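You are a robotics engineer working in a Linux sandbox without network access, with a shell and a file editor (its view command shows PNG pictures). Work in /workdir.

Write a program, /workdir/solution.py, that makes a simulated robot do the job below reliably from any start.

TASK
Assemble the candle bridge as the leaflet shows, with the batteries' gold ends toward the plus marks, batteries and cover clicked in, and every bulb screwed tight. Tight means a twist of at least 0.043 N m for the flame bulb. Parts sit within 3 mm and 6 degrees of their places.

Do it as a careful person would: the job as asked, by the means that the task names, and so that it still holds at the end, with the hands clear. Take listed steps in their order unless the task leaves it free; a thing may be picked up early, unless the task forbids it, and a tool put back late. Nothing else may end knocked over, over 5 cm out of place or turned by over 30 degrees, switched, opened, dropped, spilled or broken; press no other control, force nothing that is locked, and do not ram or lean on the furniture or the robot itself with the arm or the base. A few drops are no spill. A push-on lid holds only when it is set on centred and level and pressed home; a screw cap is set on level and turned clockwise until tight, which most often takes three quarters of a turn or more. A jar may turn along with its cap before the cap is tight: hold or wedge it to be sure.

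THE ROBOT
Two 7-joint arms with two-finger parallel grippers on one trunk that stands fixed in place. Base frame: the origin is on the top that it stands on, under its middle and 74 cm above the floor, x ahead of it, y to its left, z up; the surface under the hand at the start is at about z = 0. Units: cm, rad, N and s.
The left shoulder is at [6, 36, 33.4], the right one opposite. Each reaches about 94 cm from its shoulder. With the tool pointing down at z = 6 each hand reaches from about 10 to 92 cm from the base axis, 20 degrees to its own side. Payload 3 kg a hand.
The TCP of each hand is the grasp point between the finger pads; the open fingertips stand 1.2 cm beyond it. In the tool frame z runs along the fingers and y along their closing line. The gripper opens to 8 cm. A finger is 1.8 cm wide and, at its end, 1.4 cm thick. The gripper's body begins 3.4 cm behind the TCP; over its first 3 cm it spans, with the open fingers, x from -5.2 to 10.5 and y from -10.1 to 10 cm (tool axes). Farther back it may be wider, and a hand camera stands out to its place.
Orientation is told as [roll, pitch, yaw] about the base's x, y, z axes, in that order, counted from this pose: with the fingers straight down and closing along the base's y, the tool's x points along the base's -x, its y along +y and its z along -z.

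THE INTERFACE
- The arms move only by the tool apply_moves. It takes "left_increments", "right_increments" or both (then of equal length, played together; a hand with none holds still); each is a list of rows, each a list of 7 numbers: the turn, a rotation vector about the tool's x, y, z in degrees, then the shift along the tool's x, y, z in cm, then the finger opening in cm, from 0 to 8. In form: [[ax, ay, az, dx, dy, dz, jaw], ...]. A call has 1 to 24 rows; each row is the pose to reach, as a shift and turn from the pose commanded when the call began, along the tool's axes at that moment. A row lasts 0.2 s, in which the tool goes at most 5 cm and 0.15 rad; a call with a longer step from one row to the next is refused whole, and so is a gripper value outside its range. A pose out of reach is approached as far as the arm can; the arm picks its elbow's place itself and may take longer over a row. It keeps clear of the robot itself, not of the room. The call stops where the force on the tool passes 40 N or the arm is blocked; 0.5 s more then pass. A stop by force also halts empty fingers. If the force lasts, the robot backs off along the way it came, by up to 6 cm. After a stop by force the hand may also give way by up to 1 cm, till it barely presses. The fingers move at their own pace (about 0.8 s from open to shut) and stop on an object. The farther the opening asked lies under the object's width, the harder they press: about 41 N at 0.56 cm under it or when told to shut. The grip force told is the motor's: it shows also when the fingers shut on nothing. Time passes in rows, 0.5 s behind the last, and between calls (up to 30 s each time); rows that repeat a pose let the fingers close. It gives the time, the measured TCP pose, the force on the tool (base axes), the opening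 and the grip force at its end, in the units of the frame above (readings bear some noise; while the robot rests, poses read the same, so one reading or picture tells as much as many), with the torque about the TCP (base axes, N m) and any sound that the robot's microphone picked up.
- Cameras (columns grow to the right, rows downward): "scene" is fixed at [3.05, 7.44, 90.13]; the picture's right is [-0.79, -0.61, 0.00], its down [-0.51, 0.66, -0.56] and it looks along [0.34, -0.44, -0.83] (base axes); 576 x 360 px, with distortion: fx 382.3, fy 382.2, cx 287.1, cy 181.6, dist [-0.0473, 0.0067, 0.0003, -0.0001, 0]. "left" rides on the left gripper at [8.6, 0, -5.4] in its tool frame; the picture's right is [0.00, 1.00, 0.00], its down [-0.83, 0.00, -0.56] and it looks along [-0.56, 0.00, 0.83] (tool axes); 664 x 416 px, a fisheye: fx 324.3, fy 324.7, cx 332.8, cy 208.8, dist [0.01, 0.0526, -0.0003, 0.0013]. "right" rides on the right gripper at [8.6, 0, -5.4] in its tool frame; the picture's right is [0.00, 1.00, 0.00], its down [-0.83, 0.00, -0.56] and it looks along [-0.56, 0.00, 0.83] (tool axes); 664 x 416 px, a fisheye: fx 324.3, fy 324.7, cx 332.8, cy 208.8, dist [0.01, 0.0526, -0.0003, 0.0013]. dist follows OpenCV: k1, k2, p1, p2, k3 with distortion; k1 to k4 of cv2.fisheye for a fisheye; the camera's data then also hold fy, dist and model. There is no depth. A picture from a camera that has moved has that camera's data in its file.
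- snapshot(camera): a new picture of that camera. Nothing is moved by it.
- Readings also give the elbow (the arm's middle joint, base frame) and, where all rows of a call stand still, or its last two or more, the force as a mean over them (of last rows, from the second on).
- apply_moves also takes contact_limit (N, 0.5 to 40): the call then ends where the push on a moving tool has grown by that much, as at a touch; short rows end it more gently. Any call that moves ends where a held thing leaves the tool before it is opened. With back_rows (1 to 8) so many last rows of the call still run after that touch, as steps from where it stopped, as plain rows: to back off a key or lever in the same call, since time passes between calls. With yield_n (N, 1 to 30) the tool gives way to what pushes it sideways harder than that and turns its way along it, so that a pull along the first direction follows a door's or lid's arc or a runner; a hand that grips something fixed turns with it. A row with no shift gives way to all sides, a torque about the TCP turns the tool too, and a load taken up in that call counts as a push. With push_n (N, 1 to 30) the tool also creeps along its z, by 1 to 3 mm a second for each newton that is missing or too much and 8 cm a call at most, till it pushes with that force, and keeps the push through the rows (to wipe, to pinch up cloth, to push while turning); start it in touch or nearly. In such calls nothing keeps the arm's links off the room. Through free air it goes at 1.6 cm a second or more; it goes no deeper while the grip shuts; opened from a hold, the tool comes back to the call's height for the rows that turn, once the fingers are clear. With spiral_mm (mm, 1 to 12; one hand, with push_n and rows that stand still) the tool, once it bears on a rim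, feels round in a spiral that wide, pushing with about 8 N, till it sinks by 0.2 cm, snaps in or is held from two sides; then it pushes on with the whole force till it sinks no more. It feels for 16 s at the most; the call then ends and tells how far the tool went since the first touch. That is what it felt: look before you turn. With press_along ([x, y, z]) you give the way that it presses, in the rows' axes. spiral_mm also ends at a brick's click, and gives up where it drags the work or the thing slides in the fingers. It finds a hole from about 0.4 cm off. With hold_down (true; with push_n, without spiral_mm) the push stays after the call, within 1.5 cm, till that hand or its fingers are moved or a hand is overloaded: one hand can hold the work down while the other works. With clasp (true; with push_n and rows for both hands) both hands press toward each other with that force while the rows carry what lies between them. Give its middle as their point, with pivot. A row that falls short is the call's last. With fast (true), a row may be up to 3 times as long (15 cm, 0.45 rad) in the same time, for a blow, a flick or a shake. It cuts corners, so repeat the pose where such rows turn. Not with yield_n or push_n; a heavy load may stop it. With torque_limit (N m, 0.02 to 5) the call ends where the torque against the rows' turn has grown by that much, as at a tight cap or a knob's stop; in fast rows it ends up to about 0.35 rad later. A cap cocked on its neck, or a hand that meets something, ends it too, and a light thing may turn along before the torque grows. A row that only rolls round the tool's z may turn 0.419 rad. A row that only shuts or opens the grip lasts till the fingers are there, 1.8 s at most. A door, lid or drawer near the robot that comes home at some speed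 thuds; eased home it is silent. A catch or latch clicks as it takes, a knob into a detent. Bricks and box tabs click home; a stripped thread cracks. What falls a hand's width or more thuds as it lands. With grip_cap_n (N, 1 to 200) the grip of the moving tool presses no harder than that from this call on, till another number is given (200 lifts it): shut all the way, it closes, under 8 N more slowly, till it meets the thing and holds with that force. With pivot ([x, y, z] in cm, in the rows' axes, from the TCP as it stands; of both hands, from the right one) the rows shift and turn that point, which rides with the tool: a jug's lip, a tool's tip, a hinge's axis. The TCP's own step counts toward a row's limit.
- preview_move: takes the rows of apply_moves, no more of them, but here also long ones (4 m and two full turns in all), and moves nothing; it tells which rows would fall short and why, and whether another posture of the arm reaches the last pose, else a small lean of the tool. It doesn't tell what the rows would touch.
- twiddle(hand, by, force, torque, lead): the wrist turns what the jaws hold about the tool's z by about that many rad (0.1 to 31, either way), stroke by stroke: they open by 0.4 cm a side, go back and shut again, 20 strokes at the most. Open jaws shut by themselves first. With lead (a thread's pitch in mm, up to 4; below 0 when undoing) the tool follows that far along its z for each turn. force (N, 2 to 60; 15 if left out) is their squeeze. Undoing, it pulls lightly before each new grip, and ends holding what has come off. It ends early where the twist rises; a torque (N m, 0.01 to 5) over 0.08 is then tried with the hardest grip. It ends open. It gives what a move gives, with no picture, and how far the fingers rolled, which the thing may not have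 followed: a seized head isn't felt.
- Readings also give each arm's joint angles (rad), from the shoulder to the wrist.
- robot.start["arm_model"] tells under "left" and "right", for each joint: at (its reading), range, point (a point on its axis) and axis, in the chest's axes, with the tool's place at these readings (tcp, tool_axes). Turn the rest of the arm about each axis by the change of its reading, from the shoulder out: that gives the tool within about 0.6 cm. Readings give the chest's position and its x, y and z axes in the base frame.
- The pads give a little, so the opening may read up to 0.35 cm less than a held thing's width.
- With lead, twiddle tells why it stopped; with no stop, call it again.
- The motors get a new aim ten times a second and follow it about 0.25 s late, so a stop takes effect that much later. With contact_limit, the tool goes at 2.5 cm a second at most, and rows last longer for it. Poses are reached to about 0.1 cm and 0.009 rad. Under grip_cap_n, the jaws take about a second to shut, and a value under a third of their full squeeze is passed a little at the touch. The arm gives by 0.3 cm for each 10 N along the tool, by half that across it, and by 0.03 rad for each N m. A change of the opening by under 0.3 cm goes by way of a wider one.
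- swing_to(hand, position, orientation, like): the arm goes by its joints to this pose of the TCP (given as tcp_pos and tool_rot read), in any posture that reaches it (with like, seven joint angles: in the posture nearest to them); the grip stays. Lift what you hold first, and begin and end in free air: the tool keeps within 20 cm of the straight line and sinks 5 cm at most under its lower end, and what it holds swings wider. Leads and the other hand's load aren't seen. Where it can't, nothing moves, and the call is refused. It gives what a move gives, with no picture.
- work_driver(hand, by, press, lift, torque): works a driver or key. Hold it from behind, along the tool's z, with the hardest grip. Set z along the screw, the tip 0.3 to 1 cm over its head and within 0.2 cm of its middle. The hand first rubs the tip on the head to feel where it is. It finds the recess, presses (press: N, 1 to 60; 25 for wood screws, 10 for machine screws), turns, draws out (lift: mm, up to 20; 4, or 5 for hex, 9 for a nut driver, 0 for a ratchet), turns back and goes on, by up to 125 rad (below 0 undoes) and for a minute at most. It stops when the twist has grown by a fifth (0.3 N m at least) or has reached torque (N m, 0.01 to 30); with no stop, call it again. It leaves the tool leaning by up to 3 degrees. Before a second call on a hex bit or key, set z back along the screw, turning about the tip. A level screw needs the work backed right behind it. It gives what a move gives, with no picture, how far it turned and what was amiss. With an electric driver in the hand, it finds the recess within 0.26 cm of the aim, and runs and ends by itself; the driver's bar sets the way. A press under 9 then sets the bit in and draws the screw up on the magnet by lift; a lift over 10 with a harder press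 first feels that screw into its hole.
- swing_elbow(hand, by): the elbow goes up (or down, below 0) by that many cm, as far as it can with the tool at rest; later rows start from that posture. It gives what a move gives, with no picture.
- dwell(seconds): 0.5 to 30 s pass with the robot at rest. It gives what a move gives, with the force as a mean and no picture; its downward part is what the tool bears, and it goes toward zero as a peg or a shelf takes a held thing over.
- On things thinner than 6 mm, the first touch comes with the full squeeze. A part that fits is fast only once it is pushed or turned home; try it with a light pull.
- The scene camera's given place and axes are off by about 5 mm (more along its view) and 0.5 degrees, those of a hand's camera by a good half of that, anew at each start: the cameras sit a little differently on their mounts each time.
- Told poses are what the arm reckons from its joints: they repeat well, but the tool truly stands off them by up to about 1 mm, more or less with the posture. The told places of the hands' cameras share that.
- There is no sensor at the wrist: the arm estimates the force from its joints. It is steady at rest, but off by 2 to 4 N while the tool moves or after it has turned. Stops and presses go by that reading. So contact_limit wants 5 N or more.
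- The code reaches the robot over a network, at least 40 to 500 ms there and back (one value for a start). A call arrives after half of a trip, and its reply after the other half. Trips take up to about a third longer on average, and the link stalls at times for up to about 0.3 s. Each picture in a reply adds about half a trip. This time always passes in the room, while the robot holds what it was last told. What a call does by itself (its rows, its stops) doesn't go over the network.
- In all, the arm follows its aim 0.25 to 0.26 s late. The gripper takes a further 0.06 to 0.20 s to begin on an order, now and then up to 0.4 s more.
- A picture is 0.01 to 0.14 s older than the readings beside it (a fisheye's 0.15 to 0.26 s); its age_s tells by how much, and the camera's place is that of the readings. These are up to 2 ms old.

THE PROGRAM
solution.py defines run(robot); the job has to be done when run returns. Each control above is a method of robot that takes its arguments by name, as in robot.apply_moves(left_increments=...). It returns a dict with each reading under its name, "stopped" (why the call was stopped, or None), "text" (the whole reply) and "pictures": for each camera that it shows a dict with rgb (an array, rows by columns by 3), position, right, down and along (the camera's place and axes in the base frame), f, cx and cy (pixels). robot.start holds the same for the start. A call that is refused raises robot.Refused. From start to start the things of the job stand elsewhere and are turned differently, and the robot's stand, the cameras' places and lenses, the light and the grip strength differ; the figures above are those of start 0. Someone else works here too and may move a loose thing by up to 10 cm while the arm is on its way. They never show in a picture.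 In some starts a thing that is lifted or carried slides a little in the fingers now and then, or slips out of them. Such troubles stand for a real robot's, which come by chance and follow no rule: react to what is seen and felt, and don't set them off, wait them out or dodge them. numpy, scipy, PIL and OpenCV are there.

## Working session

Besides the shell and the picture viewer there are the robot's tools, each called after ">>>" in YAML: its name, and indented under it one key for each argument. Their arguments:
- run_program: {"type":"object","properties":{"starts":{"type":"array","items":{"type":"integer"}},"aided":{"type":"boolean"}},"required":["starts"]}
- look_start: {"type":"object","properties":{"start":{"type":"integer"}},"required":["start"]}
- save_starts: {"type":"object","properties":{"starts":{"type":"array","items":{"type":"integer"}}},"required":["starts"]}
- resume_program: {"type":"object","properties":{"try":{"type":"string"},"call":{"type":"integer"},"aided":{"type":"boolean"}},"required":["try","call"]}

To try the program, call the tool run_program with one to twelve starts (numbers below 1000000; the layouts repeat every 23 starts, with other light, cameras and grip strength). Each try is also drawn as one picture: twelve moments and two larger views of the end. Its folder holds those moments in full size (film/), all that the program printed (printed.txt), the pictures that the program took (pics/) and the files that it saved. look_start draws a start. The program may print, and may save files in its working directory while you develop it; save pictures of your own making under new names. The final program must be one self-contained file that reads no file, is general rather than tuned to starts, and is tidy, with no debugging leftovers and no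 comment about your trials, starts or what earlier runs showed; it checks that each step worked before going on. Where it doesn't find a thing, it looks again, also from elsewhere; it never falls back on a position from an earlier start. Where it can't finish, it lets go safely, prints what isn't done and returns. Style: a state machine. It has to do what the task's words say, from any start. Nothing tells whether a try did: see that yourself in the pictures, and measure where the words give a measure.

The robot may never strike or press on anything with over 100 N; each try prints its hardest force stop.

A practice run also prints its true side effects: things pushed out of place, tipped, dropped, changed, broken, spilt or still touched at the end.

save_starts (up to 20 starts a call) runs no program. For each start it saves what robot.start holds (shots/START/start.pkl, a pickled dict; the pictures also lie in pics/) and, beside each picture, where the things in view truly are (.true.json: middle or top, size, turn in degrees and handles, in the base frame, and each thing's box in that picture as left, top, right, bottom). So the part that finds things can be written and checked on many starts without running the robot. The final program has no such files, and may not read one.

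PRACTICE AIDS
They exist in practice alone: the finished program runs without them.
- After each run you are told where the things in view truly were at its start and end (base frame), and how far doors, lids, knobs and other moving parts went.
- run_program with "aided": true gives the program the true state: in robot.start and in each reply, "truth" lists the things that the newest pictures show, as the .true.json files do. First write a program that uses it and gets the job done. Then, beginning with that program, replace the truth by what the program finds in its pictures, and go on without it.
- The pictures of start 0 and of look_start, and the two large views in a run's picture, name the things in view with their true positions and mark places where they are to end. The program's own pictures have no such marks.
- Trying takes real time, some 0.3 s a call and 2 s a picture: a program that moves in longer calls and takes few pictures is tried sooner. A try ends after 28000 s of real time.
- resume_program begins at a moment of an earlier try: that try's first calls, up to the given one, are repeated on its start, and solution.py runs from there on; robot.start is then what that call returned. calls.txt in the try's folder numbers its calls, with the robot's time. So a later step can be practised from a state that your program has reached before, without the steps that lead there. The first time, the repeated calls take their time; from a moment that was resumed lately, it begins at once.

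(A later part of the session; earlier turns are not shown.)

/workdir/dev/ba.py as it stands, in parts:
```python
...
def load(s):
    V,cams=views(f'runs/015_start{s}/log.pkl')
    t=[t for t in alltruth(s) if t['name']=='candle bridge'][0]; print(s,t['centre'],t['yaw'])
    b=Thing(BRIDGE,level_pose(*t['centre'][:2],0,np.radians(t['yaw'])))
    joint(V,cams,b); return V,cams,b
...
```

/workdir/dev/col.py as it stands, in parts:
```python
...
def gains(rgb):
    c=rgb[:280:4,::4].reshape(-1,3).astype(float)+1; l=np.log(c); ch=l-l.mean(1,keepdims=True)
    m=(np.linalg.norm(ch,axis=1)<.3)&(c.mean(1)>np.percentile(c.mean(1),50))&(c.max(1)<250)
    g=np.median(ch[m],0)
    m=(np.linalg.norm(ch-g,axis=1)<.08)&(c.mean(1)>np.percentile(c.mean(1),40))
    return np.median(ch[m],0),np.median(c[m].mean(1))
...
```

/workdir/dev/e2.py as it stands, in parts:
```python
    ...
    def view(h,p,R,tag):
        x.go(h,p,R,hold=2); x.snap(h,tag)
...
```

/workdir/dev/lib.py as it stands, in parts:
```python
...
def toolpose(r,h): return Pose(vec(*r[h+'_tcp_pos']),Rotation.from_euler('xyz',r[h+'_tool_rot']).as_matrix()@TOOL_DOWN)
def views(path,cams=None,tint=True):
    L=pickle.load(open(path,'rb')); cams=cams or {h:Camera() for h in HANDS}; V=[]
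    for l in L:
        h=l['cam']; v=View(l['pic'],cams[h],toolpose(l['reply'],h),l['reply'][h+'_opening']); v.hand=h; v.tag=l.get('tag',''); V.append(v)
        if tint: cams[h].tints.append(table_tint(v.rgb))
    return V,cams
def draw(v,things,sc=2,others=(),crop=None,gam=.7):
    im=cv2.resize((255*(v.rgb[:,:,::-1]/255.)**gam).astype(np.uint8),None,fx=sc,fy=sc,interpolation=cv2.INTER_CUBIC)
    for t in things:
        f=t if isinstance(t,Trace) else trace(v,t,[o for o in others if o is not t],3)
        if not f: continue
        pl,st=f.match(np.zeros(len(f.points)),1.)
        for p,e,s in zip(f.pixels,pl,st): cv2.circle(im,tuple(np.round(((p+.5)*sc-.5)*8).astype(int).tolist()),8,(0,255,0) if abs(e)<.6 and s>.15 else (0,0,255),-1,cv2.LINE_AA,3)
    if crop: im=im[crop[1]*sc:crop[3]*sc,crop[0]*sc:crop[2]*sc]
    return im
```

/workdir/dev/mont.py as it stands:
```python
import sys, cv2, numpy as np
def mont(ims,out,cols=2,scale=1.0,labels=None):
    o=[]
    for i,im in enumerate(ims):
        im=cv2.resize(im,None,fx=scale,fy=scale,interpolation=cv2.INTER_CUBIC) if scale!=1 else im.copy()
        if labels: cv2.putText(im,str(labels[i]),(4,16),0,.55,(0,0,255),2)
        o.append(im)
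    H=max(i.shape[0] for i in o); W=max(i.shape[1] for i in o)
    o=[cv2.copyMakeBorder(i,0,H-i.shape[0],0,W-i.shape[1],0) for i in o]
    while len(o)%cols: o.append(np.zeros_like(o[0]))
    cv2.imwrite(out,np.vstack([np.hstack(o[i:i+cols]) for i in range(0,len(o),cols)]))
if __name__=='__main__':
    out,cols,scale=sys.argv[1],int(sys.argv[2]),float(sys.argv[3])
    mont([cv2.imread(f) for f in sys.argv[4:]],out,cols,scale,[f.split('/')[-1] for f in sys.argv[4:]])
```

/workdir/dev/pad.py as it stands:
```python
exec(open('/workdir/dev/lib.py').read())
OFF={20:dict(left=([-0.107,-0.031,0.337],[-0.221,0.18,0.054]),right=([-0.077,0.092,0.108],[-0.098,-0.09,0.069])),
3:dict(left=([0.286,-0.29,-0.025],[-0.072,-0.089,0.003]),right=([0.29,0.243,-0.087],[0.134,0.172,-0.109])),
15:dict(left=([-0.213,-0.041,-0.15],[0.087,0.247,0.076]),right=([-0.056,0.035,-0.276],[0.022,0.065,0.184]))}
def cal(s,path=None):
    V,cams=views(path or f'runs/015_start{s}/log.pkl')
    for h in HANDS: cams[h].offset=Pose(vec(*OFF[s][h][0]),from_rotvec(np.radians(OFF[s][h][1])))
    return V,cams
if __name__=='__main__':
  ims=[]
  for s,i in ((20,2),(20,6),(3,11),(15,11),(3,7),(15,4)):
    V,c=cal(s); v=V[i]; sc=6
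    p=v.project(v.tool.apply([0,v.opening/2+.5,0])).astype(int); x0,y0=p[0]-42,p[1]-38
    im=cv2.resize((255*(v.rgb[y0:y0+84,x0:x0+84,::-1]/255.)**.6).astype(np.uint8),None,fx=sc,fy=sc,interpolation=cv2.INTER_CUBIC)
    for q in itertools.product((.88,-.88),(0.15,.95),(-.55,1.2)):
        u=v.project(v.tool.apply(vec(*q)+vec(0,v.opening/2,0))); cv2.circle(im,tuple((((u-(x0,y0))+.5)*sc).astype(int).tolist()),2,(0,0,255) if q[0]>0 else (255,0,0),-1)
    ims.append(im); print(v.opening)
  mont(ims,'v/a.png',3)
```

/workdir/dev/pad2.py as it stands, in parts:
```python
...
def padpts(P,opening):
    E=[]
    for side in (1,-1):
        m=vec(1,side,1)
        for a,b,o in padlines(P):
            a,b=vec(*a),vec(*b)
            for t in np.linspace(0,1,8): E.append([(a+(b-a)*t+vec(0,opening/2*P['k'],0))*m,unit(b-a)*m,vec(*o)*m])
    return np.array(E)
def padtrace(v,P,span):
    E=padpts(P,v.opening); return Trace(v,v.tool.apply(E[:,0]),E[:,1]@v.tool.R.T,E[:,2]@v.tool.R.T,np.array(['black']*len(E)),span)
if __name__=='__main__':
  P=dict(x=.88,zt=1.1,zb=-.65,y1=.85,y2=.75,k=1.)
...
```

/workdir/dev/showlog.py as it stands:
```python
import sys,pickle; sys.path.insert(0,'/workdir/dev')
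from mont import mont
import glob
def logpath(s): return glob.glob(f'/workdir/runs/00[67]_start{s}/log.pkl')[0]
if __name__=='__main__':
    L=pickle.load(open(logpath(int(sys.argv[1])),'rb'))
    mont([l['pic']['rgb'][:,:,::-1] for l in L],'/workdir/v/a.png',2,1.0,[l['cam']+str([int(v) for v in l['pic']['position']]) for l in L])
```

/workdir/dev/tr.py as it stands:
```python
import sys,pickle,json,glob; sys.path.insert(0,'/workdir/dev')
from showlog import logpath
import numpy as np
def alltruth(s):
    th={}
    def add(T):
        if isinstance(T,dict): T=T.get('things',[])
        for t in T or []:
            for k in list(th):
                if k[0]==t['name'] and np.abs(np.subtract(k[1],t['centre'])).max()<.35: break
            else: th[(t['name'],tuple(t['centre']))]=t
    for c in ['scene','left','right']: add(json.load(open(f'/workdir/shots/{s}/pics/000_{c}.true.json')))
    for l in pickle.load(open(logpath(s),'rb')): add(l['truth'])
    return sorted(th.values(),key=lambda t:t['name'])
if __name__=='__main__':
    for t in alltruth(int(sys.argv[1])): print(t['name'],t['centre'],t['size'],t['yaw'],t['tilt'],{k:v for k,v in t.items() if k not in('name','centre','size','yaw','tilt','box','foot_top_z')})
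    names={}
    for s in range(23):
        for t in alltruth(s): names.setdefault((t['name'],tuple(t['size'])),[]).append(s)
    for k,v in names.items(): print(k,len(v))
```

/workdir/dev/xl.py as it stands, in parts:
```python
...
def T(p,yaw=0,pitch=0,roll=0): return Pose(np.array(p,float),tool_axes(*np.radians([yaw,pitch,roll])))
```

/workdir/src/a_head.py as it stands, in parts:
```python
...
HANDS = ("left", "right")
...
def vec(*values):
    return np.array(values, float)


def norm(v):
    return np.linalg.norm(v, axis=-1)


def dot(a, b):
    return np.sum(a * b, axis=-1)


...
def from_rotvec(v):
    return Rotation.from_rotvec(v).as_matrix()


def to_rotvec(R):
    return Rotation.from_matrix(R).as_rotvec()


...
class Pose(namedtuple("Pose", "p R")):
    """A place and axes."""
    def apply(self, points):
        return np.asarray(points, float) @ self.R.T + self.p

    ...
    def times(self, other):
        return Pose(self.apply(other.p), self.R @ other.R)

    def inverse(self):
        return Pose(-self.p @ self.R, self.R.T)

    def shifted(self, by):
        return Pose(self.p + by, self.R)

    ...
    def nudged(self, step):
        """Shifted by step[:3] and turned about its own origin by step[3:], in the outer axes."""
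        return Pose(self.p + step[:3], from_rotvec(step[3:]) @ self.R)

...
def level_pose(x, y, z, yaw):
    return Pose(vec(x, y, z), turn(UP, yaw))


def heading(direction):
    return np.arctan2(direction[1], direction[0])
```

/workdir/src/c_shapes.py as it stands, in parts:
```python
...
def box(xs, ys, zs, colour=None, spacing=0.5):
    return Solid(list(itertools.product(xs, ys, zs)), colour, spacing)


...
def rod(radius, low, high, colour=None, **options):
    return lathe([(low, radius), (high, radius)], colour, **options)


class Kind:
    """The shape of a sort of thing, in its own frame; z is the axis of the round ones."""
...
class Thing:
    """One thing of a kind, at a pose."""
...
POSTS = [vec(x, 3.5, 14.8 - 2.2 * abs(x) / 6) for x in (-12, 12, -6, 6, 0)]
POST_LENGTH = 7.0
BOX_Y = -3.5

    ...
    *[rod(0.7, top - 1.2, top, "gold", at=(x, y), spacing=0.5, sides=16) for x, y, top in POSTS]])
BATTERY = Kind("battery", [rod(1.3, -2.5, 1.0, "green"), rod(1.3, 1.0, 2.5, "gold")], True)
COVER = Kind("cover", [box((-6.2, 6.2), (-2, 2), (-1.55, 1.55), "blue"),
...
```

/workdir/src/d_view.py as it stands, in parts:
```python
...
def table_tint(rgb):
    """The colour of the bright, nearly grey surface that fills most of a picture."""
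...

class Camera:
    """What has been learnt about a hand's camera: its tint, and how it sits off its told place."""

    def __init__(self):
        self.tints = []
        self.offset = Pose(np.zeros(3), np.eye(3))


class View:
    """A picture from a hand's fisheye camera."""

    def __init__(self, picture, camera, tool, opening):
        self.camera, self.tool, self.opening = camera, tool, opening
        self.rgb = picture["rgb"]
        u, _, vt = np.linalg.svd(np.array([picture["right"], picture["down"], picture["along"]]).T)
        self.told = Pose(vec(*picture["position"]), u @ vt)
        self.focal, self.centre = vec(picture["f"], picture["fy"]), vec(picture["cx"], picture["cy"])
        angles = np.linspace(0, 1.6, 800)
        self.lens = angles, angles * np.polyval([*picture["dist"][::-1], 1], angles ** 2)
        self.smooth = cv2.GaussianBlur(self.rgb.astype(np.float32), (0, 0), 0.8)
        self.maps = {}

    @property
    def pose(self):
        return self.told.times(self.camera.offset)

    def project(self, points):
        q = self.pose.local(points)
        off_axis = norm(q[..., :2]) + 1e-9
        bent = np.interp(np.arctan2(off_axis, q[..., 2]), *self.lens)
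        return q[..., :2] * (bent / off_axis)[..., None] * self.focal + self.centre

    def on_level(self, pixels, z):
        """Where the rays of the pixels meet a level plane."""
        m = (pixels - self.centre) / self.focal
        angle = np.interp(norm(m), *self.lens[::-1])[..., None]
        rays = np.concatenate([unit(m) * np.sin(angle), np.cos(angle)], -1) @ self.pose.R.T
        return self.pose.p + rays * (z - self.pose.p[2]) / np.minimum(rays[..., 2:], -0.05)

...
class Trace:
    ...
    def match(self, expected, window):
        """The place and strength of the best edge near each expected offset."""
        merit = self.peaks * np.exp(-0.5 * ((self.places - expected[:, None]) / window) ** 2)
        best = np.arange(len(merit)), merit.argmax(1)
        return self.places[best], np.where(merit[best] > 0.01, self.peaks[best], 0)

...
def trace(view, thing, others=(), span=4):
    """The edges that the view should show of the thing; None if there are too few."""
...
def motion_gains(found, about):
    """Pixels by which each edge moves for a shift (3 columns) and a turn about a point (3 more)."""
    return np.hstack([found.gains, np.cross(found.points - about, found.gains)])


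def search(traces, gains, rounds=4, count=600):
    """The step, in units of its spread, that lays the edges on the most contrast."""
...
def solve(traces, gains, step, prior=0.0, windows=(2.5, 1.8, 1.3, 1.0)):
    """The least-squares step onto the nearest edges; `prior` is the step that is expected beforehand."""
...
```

View /workdir/v/a.png

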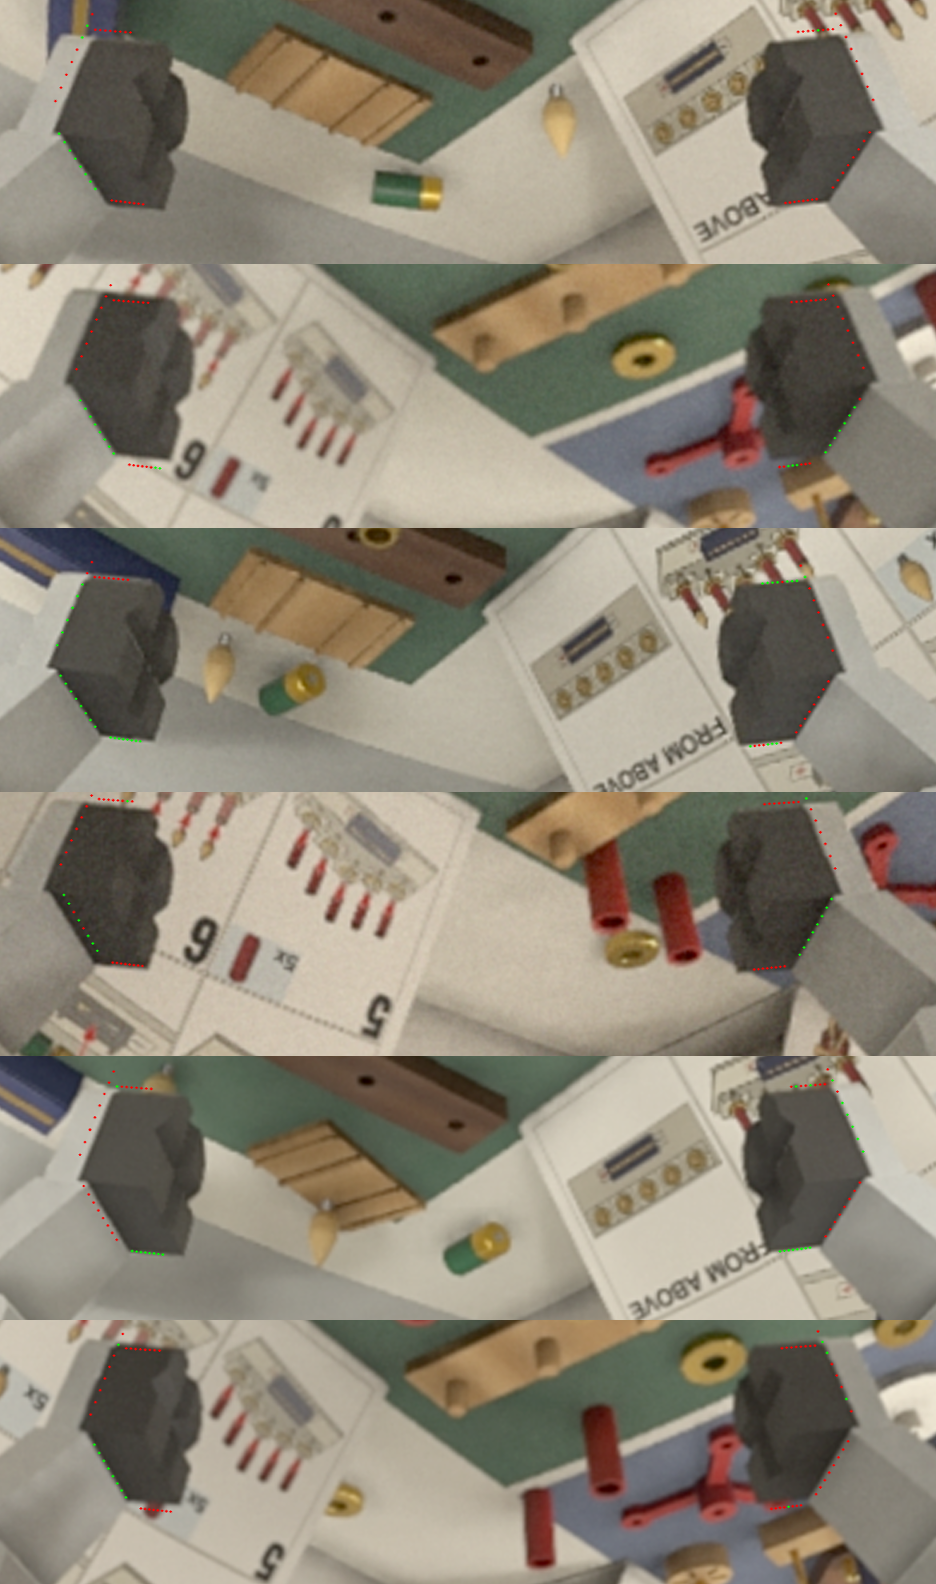

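```bash
cd /workdir && cat > dev/t8.py <<'EOF'
exec(open('/workdir/dev/pad.py').read().split("if __name__")[0])
for s in (0,3,20):
  d=pickle.load(open(f'shots/{s}/start.pkl','rb'))
  for h in HANDS:
    t=toolpose(d,h); v=View(d['pictures'][h],Camera(),t,8); m=t.inverse().times(v.told); print(s,h,m.p,to_rotvec(m.R),np.degrees(np.arctan2(-m.R[0,2],m.R[2,2])), d['pictures'][h]['position'])
V,c=cal(20)
for v in V:
    t=v.told.times(m.inverse()); print(v.hand,v.tag,v.tool.p,t.p,t.p-v.tool.p,to_rotvec(v.tool.R.T@t.R))
EOF
python3 dev/t8.py; grep -v snap runs/015_start20/printed.txt | cut -c1-150 | head -24
```

```text
0 left [ 8.619 -0.05  -5.417] [-0.467 -0.467  1.519] 34.15549591474007 [46.7  -8.81 40.05]
0 right [ 8.74  0.01 -5.4 ] [-0.468 -0.468  1.52 ] 34.22404182761279 [ 10.51 -75.81  37.33]
3 left [ 8.67  0.06 -5.38] [-0.467 -0.469  1.52 ] 34.23671441059833 [54.08 21.95 35.41]
3 right [ 8.49   0.038 -5.41 ] [-0.469 -0.469  1.519] 34.31936456342482 [ 46.71 -24.76  40.95]
20 left [ 8.599 -0.006 -5.417] [-0.467 -0.468  1.518] 34.22533337938573 [41.32 29.37 33.43]
20 right [ 8.66 -0.12 -5.4 ] [-0.467 -0.468  1.517] 34.20334860988599 [ 50.48 -22.4   35.14]
left -140 [33.3  -0.07 24.  ] [33.305 -0.181 23.99 ] [ 0.005 -0.111 -0.01 ] [-0.003 -0.001 -0.   ]
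left -70 [33.33 -0.08 23.97] [33.484 -0.19  23.956] [ 0.154 -0.11  -0.014] [-0.001 -0.     0.   ]
left 0 [33.3  -0.11 23.98] [33.489 -0.087 24.031] [0.189 0.023 0.051] [-0.001 -0.001 -0.   ]
left 70 [33.32 -0.09 24.  ] [33.38   0.033 24.006] [0.06  0.123 0.006] [ 0.    -0.     0.001]
left 140 [33.34 -0.1  24.08] [33.268 -0.082 24.072] [-0.072  0.018 -0.008] [-0.001 -0.     0.001]
left 105 [33.33 -0.09 17.99] [33.342  0.014 18.007] [0.012 0.104 0.017] [-0.    -0.     0.001]
left 35 [33.28 -0.1  17.98] [33.441 -0.008 17.975] [ 0.161  0.092 -0.005] [-0.001 -0.001  0.001]
left -35 [33.3  -0.14 18.  ] [33.471 -0.178 18.007] [ 0.171 -0.038  0.007] [-0.001 -0.001  0.   ]
left -105 [33.33 -0.06 18.  ] [33.391 -0.214 17.998] [ 0.061 -0.154 -0.002] [-0.002 -0.     0.001]
right -140 [33.22 -0.1  24.03] [33.298 -0.246 24.053] [ 0.078 -0.146  0.023] [-0.001 -0.     0.   ]
right -70 [33.33 -0.08 23.94] [33.34  -0.096 23.978] [ 0.01  -0.016  0.038] [-0.001 -0.001  0.001]
right 0 [33.28 -0.08 24.03] [33.196 -0.099 24.02 ] [-0.084 -0.019 -0.01 ] [-0.001  0.001 -0.   ]
right 70 [33.31 -0.07 23.94] [33.157 -0.222 23.957] [-0.153 -0.152  0.017] [-0.001  0.     0.002]
right 140 [33.34 -0.13 24.06] [33.281 -0.39  24.086] [-0.059 -0.26   0.026] [-0.002 -0.    -0.001]
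right 105 [33.32 -0.14 17.98] [33.167 -0.341 18.004] [-0.153 -0.201  0.024] [-0.001 -0.    -0.   ]
right 35 [33.28 -0.09 18.06] [33.118 -0.161 18.053] [-0.162 -0.071 -0.007] [-0.002 -0.     0.   ]
right -35 [33.29 -0.09 17.92] [33.278 -0.075 17.926] [-0.012  0.015  0.006] [ 0.001 -0.001  0.001]
right -105 [33.32 -0.09 18.05] [33.377 -0.184 18.08 ] [ 0.057 -0.094  0.03 ] [ 0. -0.  0.]
#1 swing t=2.7 p=[32.19, -67.93, 42.0] r=[0.002, 0.003, -0.59] F=[-1.9, 1.0, 1.9] T=[-0.13, -0.05, -0.03] o=8.01 g=0.1  
#2  err=[0.   0.03 0.  ] t=10.2 p=[33.3, -0.07, 24.0] r=[-0.004, -0.003, 2.916] F=[-2.5, 0.1, 1.5] T=[-0.24, -0.8, -0.38] o=8.01 g=0.1  
#4  err=[-0.01 -0.01 -0.01] t=15.8 p=[33.29, -0.11, 23.99] r=[-0.002, -0.005, -1.798] F=[-1.5, -1.1, 0.1] T=[0.07, -0.51, -0.25] o=8.01 g=0.0  
#5  err=[ 0.03  0.02 -0.03] t=17.7 p=[33.33, -0.08, 23.97] r=[0.005, 0.001, -2.145] F=[-1.2, 0.5, 0.4] T=[0.06, -0.47, -0.33] o=8.01 g=0.0  
#7  err=[-0.02 -0.03 -0.01] t=23.3 p=[33.28, -0.13, 23.99] r=[0.0, 0.003, -0.574] F=[0.8, -0.3, -0.8] T=[-0.09, -0.23, -0.02] o=8.01 g=0.1  
#8  err=[ 0.   -0.01 -0.02] t=25.3 p=[33.3, -0.11, 23.98] r=[0.0, 0.004, -0.92] F=[0.2, 1.0, -0.9] T=[-0.13, -0.2, -0.06] o=8.01 g=0.1  
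#10  err=[0.02 0.01 0.  ] t=29.1 p=[33.32, -0.09, 24.0] r=[-0.002, -0.005, 0.293] F=[-0.6, 0.6, -2.6] T=[-0.12, -0.11, 0.04] o=8.01 g=0.1  
#12  err=[0.04 0.   0.08] t=33.0 p=[33.34, -0.1, 24.08] r=[0.005, 0.0, 1.522] F=[1.4, 1.0, -2.4] T=[0.04, 0.37, 0.62] o=8.01 g=0.1  
#14  err=[-0.05 -0.02  0.  ] t=38.5 p=[33.25, -0.12, 18.0] r=[-0.003, -0.003, 0.909] F=[2.7, 1.0, -1.8] T=[-0.01, 0.38, 0.03] o=0.0 g=20.0  
#15  err=[ 0.03  0.01 -0.01] t=39.5 p=[33.33, -0.09, 17.99] r=[0.001, 0.004, 0.908] F=[2.6, 1.3, -2.2] T=[-0.06, 0.27, 0.08] o=0.0 g=20.8  
#17  err=[-0.02  0.01 -0.01] t=45.1 p=[33.28, -0.09, 17.99] r=[0.0, -0.004, -0.656] F=[-0.2, -0.3, -0.1] T=[0.07, -0.12, -0.03] o=3.0 g=0.0  
#18  err=[-0.02  0.   -0.02] t=47.1 p=[33.28, -0.1, 17.98] r=[0.003, 0.002, -0.316] F=[-0.1, -0.7, -2.3] T=[-0.04, -0.16, -0.11] o=3.0 g=0.0  
#20  err=[ 0.   -0.04  0.  ] t=50.8 p=[33.3, -0.14, 18.0] r=[0.002, 0.005, -1.534] F=[-1.8, -1.3, 0.3] T=[0.09, -0.45, -0.51] o=0.0 g=20.4  
#22  err=[0.03 0.04 0.  ] t=54.6 p=[33.33, -0.06, 18.0] r=[0.002, -0.004, -2.754] F=[-1.8, -1.3, 2.7] T=[-0.13, -0.6, -0.48] o=3.0 g=0.1  
#24  err=[-0.01  0.07  0.08] t=58.3 p=[33.29, -0.03, 32.08] r=[-0.002, -0.003, -0.922] F=[0.1, 0.6, -0.8] T=[-0.08, -0.27, -0.28] o=8.01 g=0.1  
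#25 swing t=61.3 p=[32.11, 67.99, 41.99] r=[0.002, -0.001, 0.595] F=[0.0, -0.7, -1.8] T=[0.23, -0.04, 0.07] o=8.01 g=0.0  
#26  err=[-0.08  0.    0.03] t=70.6 p=[33.22, -0.1, 24.03] r=[-0.003, 0.0, -1.522] F=[-2.3, 0.8, 2.4] T=[-0.14, -0.08, 0.23] o=8.01 g=0.1  
#28  err=[-0.05 -0.05  0.02] t=76.2 p=[33.25, -0.15, 24.02] r=[-0.004, -0.002, 0.047] F=[-1.3, 0.9, -0.5] T=[0.04, -0.16, -0.09] o=8.01 g=0.1  
#29  err=[ 0.03  0.02 -0.06] t=78.2 p=[33.33, -0.08, 23.94] r=[0.002, 0.002, -0.297] F=[-2.0, 0.4, 0.7] T=[0.07, -0.3, 0.11] o=8.01 g=0.1  
#31  err=[ 0.01  0.   -0.01] t=83.8 p=[33.31, -0.1, 23.99] r=[0.0, -0.002, 1.267] F=[-1.3, 0.6, -2.2] T=[-0.06, -0.27, -0.29] o=8.01 g=0.0  
#32  err=[-0.02  0.02  0.03] t=85.8 p=[33.28, -0.08, 24.03] r=[-0.002, -0.002, 0.923] F=[-1.5, 1.0, -1.8] T=[-0.26, -0.15, -0.21] o=8.01 g=0.1  
#34  err=[ 0.01  0.03 -0.06] t=89.5 p=[33.31, -0.07, 23.94] r=[0.005, 0.005, 2.142] F=[-0.5, -0.4, -3.2] T=[0.12, -0.03, -0.32] o=8.01 g=0.0  
#36  err=[ 0.04 -0.03  0.06] t=93.3 p=[33.34, -0.13, 24.06] r=[-0.009, 0.002, -2.924] F=[-0.7, -0.4, -2.8] T=[0.18, 0.01, -0.54] o=8.01 g=0.1  
#38  err=[-0.05  0.01 -0.02] t=98.8 p=[33.25, -0.09, 17.98] r=[0.005, 0.002, 2.758] F=[-2.2, 0.3, -3.2] T=[-0.09, -0.12, -0.43] o=0.0 g=19.3  
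```

```bash
cd /workdir && python3 - <<'EOF'
s=open('src/c_shapes.py').read()
a=s.index('BOX_Y = -3.5'); b=s.index('BATTERY = ')
s=s[:a]+'''BOX_Y = -3.6

BRIDGE = Kind("bridge", [
    box((-16, 16), (-6.5, 6.5), (0.8, 1.2), "white", 0.8),
    box((-5.75, 5.75), (BOX_Y - 1.62, BOX_Y + 1.62), (1.2, 2.12), "black"),
    *[box((x - 0.15, x + 0.15), (BOX_Y - 1.28, BOX_Y + 1.28), (2.12, 3.0), "black") for x in (-5.63, 0, 5.63)],
    *[box((x - 3, x + 3), (1, 6), (1.2, top - POST_LENGTH), "white", 0.8) for x, _, top in POSTS],
    *[rod(0.73, top - POST_LENGTH, top - 1.2, at=(x, y), spacing=0.7, sides=16) for x, y, top in POSTS],
    *[rod(0.73, top - 1.2, top, "gold", at=(x, y), spacing=0.5, sides=16) for x, y, top in POSTS],
    *[rod(0.46, top - 0.02, top + 0.02, at=(x, y), sides=12) for x, y, top in POSTS]])
'''+s[b:]
open('src/c_shapes.py','w').write(s)
EOF
cat > dev/t9.py <<'EOF'
exec(open('/workdir/dev/pad.py').read().split("if __name__")[0])
MOUNT=Pose(vec(8.62,0,-5.405),from_rotvec([-0.4675,-0.4678,1.519]))
B={20:(33.267,-.199,-94.62),3:(36.357,-9.124,-85.27),15:(33.313,1.491,-89.99)}
for s in B:
  V,c=cal(s); E=[]
  for v in V:
    b=Thing(BRIDGE,level_pose(*B[s][:2],0,np.radians(B[s][2]))); fit(b,[v],(.3,.3,.3,.002,.002,.005),rough=False)
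    E.append(np.r_[b.pose.apply([0,0,6])-(*B[s][:2],6),v.tool.times(MOUNT).p-v.told.p])
  E=np.array(E); print(s)
  for i in (slice(0,9),slice(9,18)): print(' cam-told: mean',E[i,:3].mean(0),'std',E[i,:3].std(0),' tcp-told: mean',(E[i,:3]+E[i,3:]).mean(0),'std',(E[i,:3]+E[i,3:]).std(0))
EOF
python3 dev/t9.py
```

```text
20
 cam-told: mean [0.076 0.022 0.046] std [0.029 0.024 0.035]  tcp-told: mean [0.014 0.029 0.052] std [0.028 0.032 0.034]
 cam-told: mean [-0.023 -0.043  0.044] std [0.018 0.015 0.023]  tcp-told: mean [0.019 0.072 0.034] std [0.018 0.017 0.021]
3
 cam-told: mean [-0.031  0.01   0.004] std [0.01  0.016 0.021]  tcp-told: mean [-0.001 -0.043  0.009] std [0.015 0.011 0.021]
 cam-told: mean [0.075 0.003 0.001] std [0.018 0.015 0.022]  tcp-told: mean [-0.048 -0.024 -0.011] std [0.016 0.014 0.019]
15
 cam-told: mean [ 0.036  0.078 -0.024] std [0.017 0.016 0.013]  tcp-told: mean [-0.014  0.076 -0.026] std [0.017 0.013 0.02 ]
 cam-told: mean [-0.013 -0.06  -0.023] std [0.008 0.022 0.026]  tcp-told: mean [ 0.012  0.034 -0.027] std [0.013 0.021 0.019]
```

```bash
cd /workdir && python3 - <<'EOF'
s=open('src/d_view.py').read()
a=s.index('class Camera:'); b=s.index('    def project(')
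s=s[:a]+'''class Camera:
    """A hand's fisheye camera: its lens, its tint, and how it sits on the tool."""

    def __init__(self, picture, tool):
        u, _, vt = np.linalg.svd(np.array([picture["right"], picture["down"], picture["along"]]).T)
        self.told = self.mount = tool.inverse().times(Pose(vec(*picture["position"]), u @ vt))
        self.focal, self.centre = vec(picture["f"], picture["fy"]), vec(picture["cx"], picture["cy"])
        angles = np.linspace(0, 1.6, 800)
        self.lens = angles, angles * np.polyval([*picture["dist"][::-1], 1], angles ** 2)
        self.tints = []


class View:
    """A picture from a hand's camera."""

    def __init__(self, rgb, camera, tool, opening):
        self.rgb, self.camera, self.tool, self.opening = rgb, camera, tool, opening
        self.smooth = cv2.GaussianBlur(rgb.astype(np.float32), (0, 0), 0.8)
        self.maps = {}

    @property
    def pose(self):
        return self.tool.times(self.camera.mount)

'''+s[b:]
s=s.replace("*self.lens","*self.camera.lens").replace("self.focal + self.centre","self.camera.focal + self.camera.centre").replace("(pixels - self.centre) / self.focal","(pixels - self.camera.centre) / self.camera.focal")
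open('src/d_view.py','w').write(s)
s=open('dev/lib.py').read()
a=s.index('def views('); b=s.index('def draw(')
s=s[:a]+'''def views(path,cams=None,tint=True):
    L=pickle.load(open(path,'rb')); cams={} if cams is None else cams; V=[]
    for l in L:
        h=l['cam']; t=toolpose(l['reply'],h)
        if h not in cams: cams[h]=Camera(l['pic'],t)
        v=View(l['pic']['rgb'],cams[h],t,l['reply'][h+'_opening']); v.hand=h; v.tag=l.get('tag',''); V.append(v)
        if tint: cams[h].tints.append(table_tint(v.rgb))
    return V,cams
'''+s[b:]
open('dev/lib.py','w').write(s)
EOF
cat > dev/ba3.py <<'EOF'
exec(open('/workdir/dev/lib.py').read())
exec(open('/workdir/dev/pad2.py').read().split('\n',1)[1].split("if __name__")[0])
CS=vec(.25,.25,.25,.005,.005,.005); VS=vec(.03,.03,.03,.001,.001,.001); BS=vec(.3,.3,.05,1e-5,1e-5,.02)
def cam_gains(f):
    g=-motion_gains(f,f.view.pose.p); R=f.view.pose.R
    return np.hstack([g[:,:3]@R,g[:,3:]@R])
def joint(V,cams,b):
    tot=np.zeros(18+6*len(V))
    for k,span in enumerate((12,6,4,3)):
        T=[trace(v,b,(),span) for v in V]; G=[]
        for j,f in enumerate(T):
            g=np.zeros((len(f.points),len(tot))); g[:,:6]=motion_gains(f,b.pose.p)*BS; i=6+6*HANDS.index(f.view.hand); g[:,i:i+6]=cam_gains(f)*CS; g[:,18+6*j:24+6*j]=cam_gains(f)*VS; G.append(g)
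        tot[18:]=0
        st=solve(T,G,np.zeros(len(tot)),-tot,windows=(8,6,4,3,2) if k==0 else (2,1.4,1.))
        tot+=st; b.pose=b.pose.nudged(st[:6]*BS)
        for i,h in enumerate(HANDS):
            s=st[6+6*i:12+6*i]*CS; cams[h].mount=cams[h].mount.times(Pose(s[:3],from_rotvec(s[3:])))
    print('bridge',b.pose.p,np.degrees(heading(b.pose.R[:,0])),(tot[18:].reshape(-1,6)*VS).std(0))
if __name__=='__main__':
  M={}
  for s in (20,3,15):
    V,cams=views(f'runs/015_start{s}/log.pkl'); t=[t for t in alltruth(s) if t['name']=='candle bridge'][0]
    b=Thing(BRIDGE,level_pose(*t['centre'][:2],0,np.radians(t['yaw']))); joint(V,cams,b); M[s]={h:tuple(cams[h].mount) for h in HANDS}
    for h in HANDS: print(h,cams[h].mount.p,np.degrees(to_rotvec(cams[h].told.R.T@cams[h].mount.R)))
  pickle.dump(M,open('dev/mounts.pkl','wb'))
EOF
export OMP_NUM_THREADS=1 OPENBLAS_NUM_THREADS=1; time python3 dev/ba3.py
cat > dev/pad3.py <<'EOF'
exec(open('/workdir/dev/ba3.py').read().split("if __name__")[0])
M=pickle.load(open('dev/mounts.pkl','rb'))
P=dict(x=.88,zt=1.1,zb=-.65,y1=.85,y2=.75,k=1.); D=[]
for s in M:
    V,c=views(f'runs/015_start{s}/log.pkl')
    for h in HANDS: c[h].mount=Pose(*M[s][h]); D.append(([v for v in V if v.hand==h],c[h],c[h].mount.p.copy(),s,h))
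for V,c,p0,s,h in D:
    T=[padtrace(v,P,14) for v in V]; G=[-f.gains@f.view.tool.R*.15 for f in T]; c.mount=c.mount.shifted(search(T,G)*.15)
names=[k for k in P if k!='k']; n=len(names)
for it in range(6):
    T=[];G=[];prior=np.zeros(n+18)
    for j,(V,c,p0,s,h) in enumerate(D):
        prior[n+3*j:n+3*j+3]=-(c.mount.p-p0)/.01
        for v in V:
            f=padtrace(v,P,8); g=np.zeros((len(f.points),n+18)); g[:,n+3*j:n+3*j+3]=-f.gains@v.tool.R*.01
            for i,k in enumerate(names): g[:,i]=dot(f.gains@v.tool.R,(padpts({**P,k:P[k]+1e-3},v.opening)-padpts(P,v.opening))[:,0]/1e-3)*.2
            T.append(f);G.append(g)
    st=solve(T,G,np.zeros(n+18),prior,windows=(4,3,2) if it<2 else (2,1.5,1))
    for k,s in zip(names,st): P[k]+=.2*s
    for j,(V,c,p0,s,h) in enumerate(D): c.mount=c.mount.shifted(st[n+3*j:n+3*j+3]*.01)
print(P)
for V,c,p0,s,h in D:
    r=np.array([padtrace(v,P,4).match(np.zeros(64),1.5)[0].reshape(8,8) for v in V]); o=np.array([round(v.opening) for v in V])
    print(s,h,'pad-bundle (tool)',c.mount.p-p0,*[np.median(r[o==k],(0,2)).round(1) for k in (8,3,0)])
mont([draw(d[0][2],[padtrace(d[0][2],P,4)],3,crop=(140,285,530,395)) for d in D[:3]],'v/a.png',1,.8)
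EOF
python3 dev/pad3.py
```

```text
bridge [33.258 -0.137  0.017] -94.59888897233937 [0.028 0.024 0.019 0.001 0.001 0.001]
left [ 8.51  -0.092 -5.053] [-0.385  0.08   0.009]
right [ 8.541 -0.088 -5.327] [-0.246 -0.075  0.08 ]
bridge [36.307 -9.162 -0.   ] -85.30162337230976 [0.02  0.02  0.015 0.001 0.001 0.001]
left [ 8.92   0.296 -5.233] [-0.279 -0.103  0.03 ]
right [ 8.51   0.291 -5.607] [ 0.018  0.165 -0.116]
bridge [33.295  1.542 -0.012] -90.00581378913434 [0.015 0.014 0.018 0.001 0.001 0.001]
left [ 8.788 -0.199 -5.493] [-0.101  0.262  0.055]
right [ 8.807 -0.061 -5.646] [-0.159 -0.026  0.194]
real	0m9.046s
user	0m7.398s
sys	0m1.820s
Traceback (most recent call last):
  File "/workdir/dev/pad3.py", line 1, in <module>
    exec(open('/workdir/dev/ba3.py').read().split("if __name__")[0])
    ~~~~^^^^^^^^^^^^^^^^^^^^^^^^^^^^^^^^^^^^^^^^^^^^^^^^^^^^^^^^^^^^
  File "<string>", line 2
    exec(open('/workdir/dev/pad2.py').read().split('\n',1)[1].split("
                                                                    ^
SyntaxError: unterminated string literal (detected at line 2)
```

View /workdir/v/a.png

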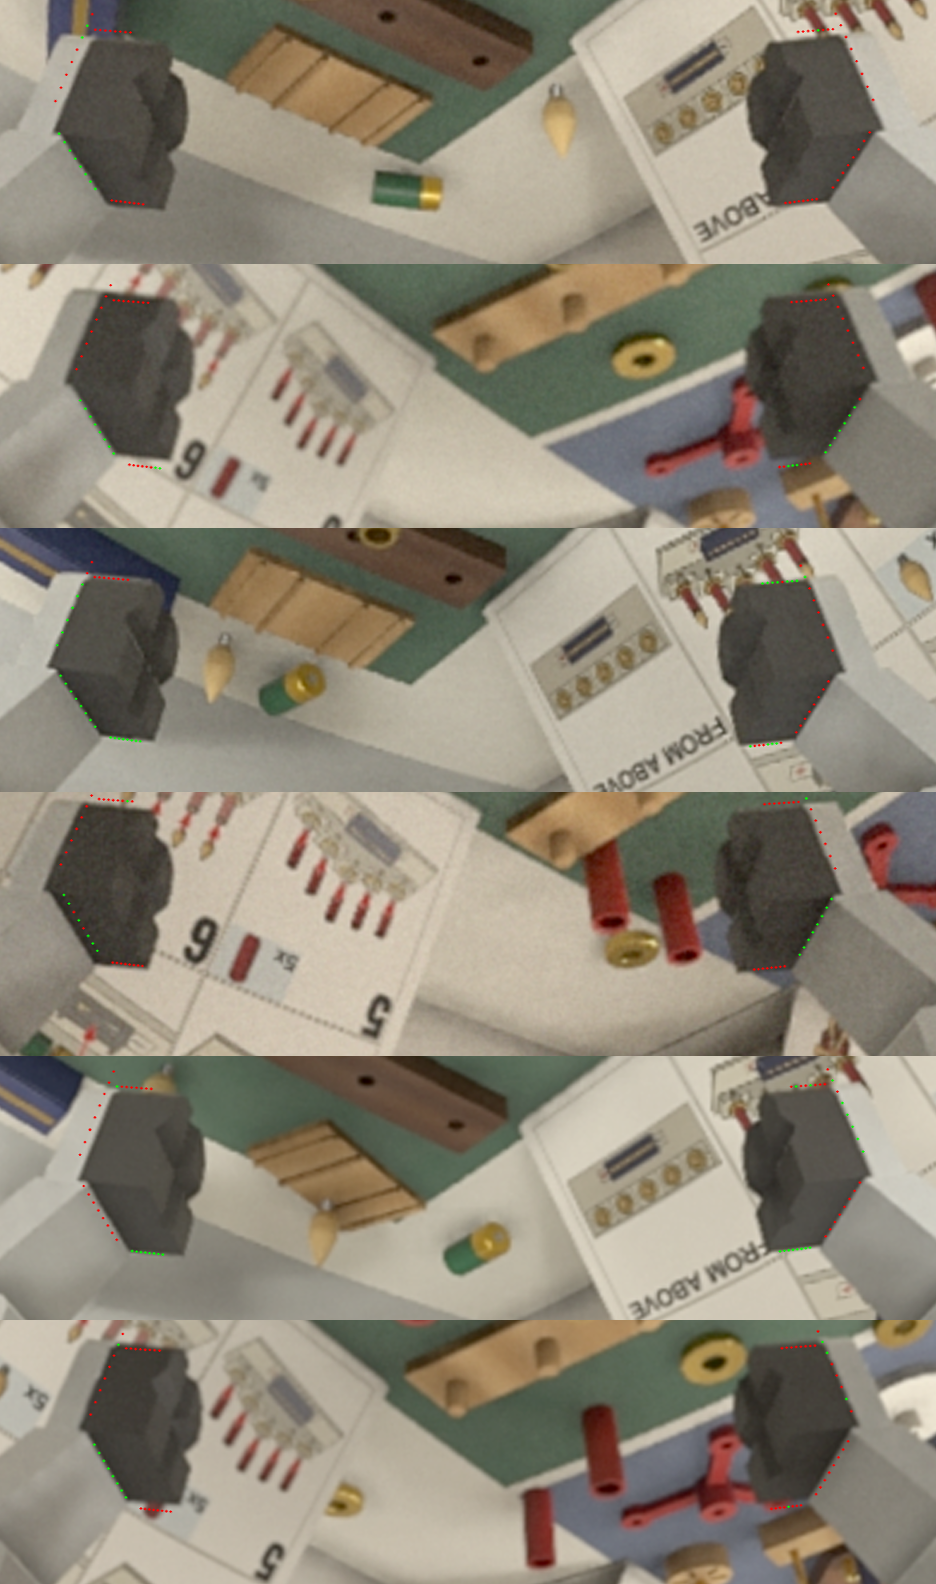

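```bash
cd /workdir && sed -i "1s/.*/exec(open('dev\/ba3.py').read().rsplit('if __name__',1)[0])/" dev/pad3.py && export OMP_NUM_THREADS=1 OPENBLAS_NUM_THREADS=1 && python3 dev/pad3.py
```

```text
{'x': np.float64(0.8398175440724501), 'zt': np.float64(0.9182674914283482), 'zb': np.float64(-0.6253314383789673), 'y1': np.float64(0.9500659236275176), 'y2': np.float64(0.8122638958959196), 'k': 1.0}
20 left pad-bundle (tool) [-0.049 -0.015 -0.015] [ 0.5  0.1  0.1 -0.2 -0.3 -0.1  0.1  0.1] [-0.1 -0.3 -0.2 -0.   0.   0.1 -0.   0. ] [ 0.3  0.3  1.2  0.   0.6 -0.   1.6  0. ]
20 right pad-bundle (tool) [-0.04  -0.004  0.014] [ 0.1  0.1  0.2 -0.  -0.3 -0.   0.1 -0.1] [ 0.  -0.2 -0.1 -0.2 -0.1 -0.  -0.  -0.1] [-0.1  0.8 -3.2 -0.   0.1  0.5 -0.7 -0.2]
3 left pad-bundle (tool) [-0.052 -0.014  0.006] [-0.1  0.   0.2  0.1  0.4  0.   0.   0. ] [-0.1 -0.4 -0.2  0.   0.3 -0.1 -0.1  0.1] [ 0.2  0.1  2.  -0.   0.7  0.4 -3.6  0. ]
3 right pad-bundle (tool) [-0.041 -0.006 -0.008] [ 0.2  0.2  0.1 -0.3 -0.4 -0.   0.1  0.1] [-0.4 -0.4 -0.4 -0.   0.5 -0.1 -0.1  0.1] [ 0.1  0.1  1.2 -0.  -0.   0.6  1.7  0.1]
15 left pad-bundle (tool) [-0.042 -0.003  0.03 ] [-0.2 -0.   0.2  0.1  0.1  0.2 -0.   0. ] [-0.4 -0.3 -0.1 -0.1  0.  -0.  -0.2  0.1] [-0.   0.1 -1.5 -0.3  0.4 -0.4  1.9 -0. ]
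15 right pad-bundle (tool) [-0.041 -0.003 -0.028] [-0.2  0.1  0.1 -0.  -0.   0.1 -0.  -0.2] [-0.  -0.1 -0.2 -0.2 -0.  -0.1 -0.1  0.2] [-0.1  0.8 -3.7 -0.1  0.  -0.2 -1.3 -0.1]
```

```bash
cd /workdir
cat > dev/t10.py <<'EOF'
exec(open('/workdir/dev/lib.py').read())
for s in range(23):
    T=alltruth(s); b=[t for t in T if t['name']=='candle bridge'][0]; B=level_pose(*b['centre'][:2],0,np.radians(b['yaw']))
    pts=[B.apply([x,3.5,0]) for x in (-12,-6,0,6,12)]+[B.apply([x,-3.6,4]) for x in (-2.8,2.8)]
    rr=lambda p:(int(norm(np.array(p[:2])-[6,36])),int(norm(np.array(p[:2])-[6,-36])))
    print(s,b['centre'][:2],b['yaw'],' '.join('%d/%d'%rr(p) for p in pts),'|',' '.join('%s(%d,%d)%d/%d'%(t['name'][-4:],*t['centre'][:2],*rr(t['centre'])) for t in T if t is not b and not any(30<r<79 for r in rr(t['centre']))))
EOF
python3 dev/t10.py
```

```text
0 [32.7, -46.1] -25.0 75/17 79/23 83/29 88/34 92/40 87/25 90/31 | 
1 [35.3, -6.7] 83.0 59/30 54/34 49/39 44/44 40/49 56/41 52/45 | bulb(35,-38)80/29
2 [32.3, 1.2] -87.0 36/57 41/52 45/47 50/43 55/39 39/45 44/41 | 
3 [36.3, -9.2] -86.0 46/51 51/46 56/43 61/40 66/37 50/39 55/35 | 
4 [33.3, 1.5] -90.0 38/58 41/53 46/48 50/44 55/39 39/46 44/42 | 
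5 [28.6, -39.2] -91.0 68/27 74/26 79/26 85/27 91/30 74/19 80/19 | eeve(18,-45)82/15 bulb(3,-49)85/13
6 [12.8, -15.8] 7.0 50/22 49/22 48/24 49/27 50/31 55/16 55/19 | 
7 [23.3, -1.0] 28.0 39/32 38/36 37/41 37/45 38/50 44/34 44/39 | 
8 [22.1, -19.7] -5.0 51/21 52/22 54/25 57/29 60/33 60/18 62/22 | 
9 [33.1, -10.1] 92.0 62/27 57/30 51/34 46/39 41/44 57/38 52/42 | 
10 [33.1, -9.9] -89.0 45/48 50/44 55/40 60/36 65/33 49/37 54/33 | 
11 [33.8, 3.2] -88.0 37/59 40/54 45/50 49/45 54/41 38/48 43/43 | eeve(34,39)28/80
12 [24.9, -22.4] -79.0 50/32 56/29 61/26 67/24 73/24 58/21 63/18 | bulb(11,-47)83/12 bulb(12,-54)90/19
13 [30.8, -7.6] -85.0 41/48 46/44 51/40 57/36 62/33 46/37 51/33 | 
14 [31.9, -8.8] -93.0 44/49 49/44 53/39 58/35 63/32 47/37 52/33 | bulb(35,-46)87/30
15 [33.3, 1.5] -90.0 38/58 41/53 46/48 50/44 55/39 39/46 44/42 | 
16 [26.9, -29.5] 98.0 80/19 74/18 68/18 62/20 56/23 72/25 66/25 | bulb(16,-54)90/21 bulb(22,-59)97/29
17 [35.6, -18.9] -86.0 53/43 58/40 63/37 69/35 74/34 58/32 63/29 | 
18 [20.2, -57.7] -176.0 99/35 98/32 98/29 97/26 98/26 91/24 90/21 | 
19 [32.7, 2.3] -89.0 36/58 40/53 45/48 49/44 54/40 38/47 43/42 | 
20 [33.3, -0.1] -95.0 40/57 43/52 47/47 52/42 56/37 40/45 45/40 | 
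21 [23.6, 0.7] -90.0 31/53 36/47 41/42 46/37 51/32 35/41 40/36 | 
22 [33.3, -28.5] -90.0 60/36 66/33 71/31 76/30 82/31 66/25 71/24 | 
```

```bash
cd /workdir && cat > dev/t11.py <<'EOF'
exec(open('/workdir/dev/lib.py').read())
for r in ('009','010','011','012','013'):
    L=pickle.load(open(f'runs/{r}_start20/log.pkl','rb'))
    for i,l in enumerate(L):
        h=l['cam']; print(r,i,h,l['tag'],l['reply'][h+'_tcp_pos'],l['reply'][h+'_tool_rot'][2],l['reply'][h+'_opening'])
EOF
python3 dev/t11.py
```

```text
009 0 right battery [55.99, -36.56, 10.04] 0.421 8.01
009 1 right cross held [55.98, -36.54, 1.64] 0.412 2.49
009 2 right battery [56.03, -36.48, 10.07] 1.997 7.98
009 3 right end held [56.0, -36.45, 1.95] 1.986 4.95
009 4 right hover14 [29.56, -2.55, 13.96] -0.092 4.95
009 5 right hover7 [29.59, -2.64, 7.04] -0.084 4.95
009 6 right touch [29.62, -2.73, 4.23] -0.087 4.95
009 7 right released [29.62, -2.72, 4.23] -0.087 6.15
009 8 right lifted [29.6, -2.54, 9.04] -0.087 0.0
009 9 right pressed [29.58, -2.61, 9.81] -0.085 7.95
010 0 right cover [30.57, -27.64, 10.68] 1.81 7.95
010 1 right held [29.68, -28.75, 3.23] 1.819 3.99
010 2 right hover15 [29.76, -28.74, 7.77] 1.812 3.99
010 3 right hover12 [30.08, 3.16, 12.06] 1.486 3.99
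010 4 right hover8 [30.08, 3.25, 8.04] 1.478 3.99
011 0 right down [30.13, 3.35, 6.19] 1.492 3.99
011 1 right released [29.99, 3.34, 6.24] 1.489 5.4
011 2 right up [30.13, 3.13, 13.91] 1.483 5.49
011 3 right side [29.84, 0.31, 13.94] -0.087 7.98
012 0 right pressed [29.92, 0.21, 12.96] -0.084 7.98
012 1 left ring [43.86, 32.25, 7.97] -0.003 8.01
012 2 left ring held [43.8, 32.27, 1.4] 0.005 3.78
012 3 left ring hover [38.02, 11.52, 12.84] -0.087 3.78
012 4 left ring down [38.09, 11.56, 9.73] -0.087 3.66
012 5 left ring released [38.1, 11.6, 9.72] -0.085 5.91
012 6 left ring on [37.97, 11.49, 17.37] -0.089 5.94
012 7 left sleeve [22.56, 9.26, 12.04] -0.003 5.94
012 8 left sleeve held [22.72, 9.17, 5.53] 0.005 2.16
012 9 left sleeve hover [38.02, 11.55, 16.96] -0.089 2.16
012 10 left sleeve down [38.03, 11.5, 10.81] -0.091 2.16
012 11 left sleeve on [38.0, 11.57, 17.37] -0.082 4.98
012 12 left bulb [19.94, -9.73, 11.06] 0.0 4.98
012 13 left bulb held [19.93, -9.65, 2.81] -0.002 1.89
012 14 left bulb hover [38.02, 11.58, 14.25] -0.091 1.89
012 15 left bulb down [37.98, 11.51, 12.7] -0.091 1.89
013 0 left tw [37.88, 11.52, 12.53] -0.782 3.09
013 1 left tw [37.86, 11.49, 12.23] -1.995 3.09
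013 2 left tw [37.87, 11.49, 12.21] -2.046 3.09
```

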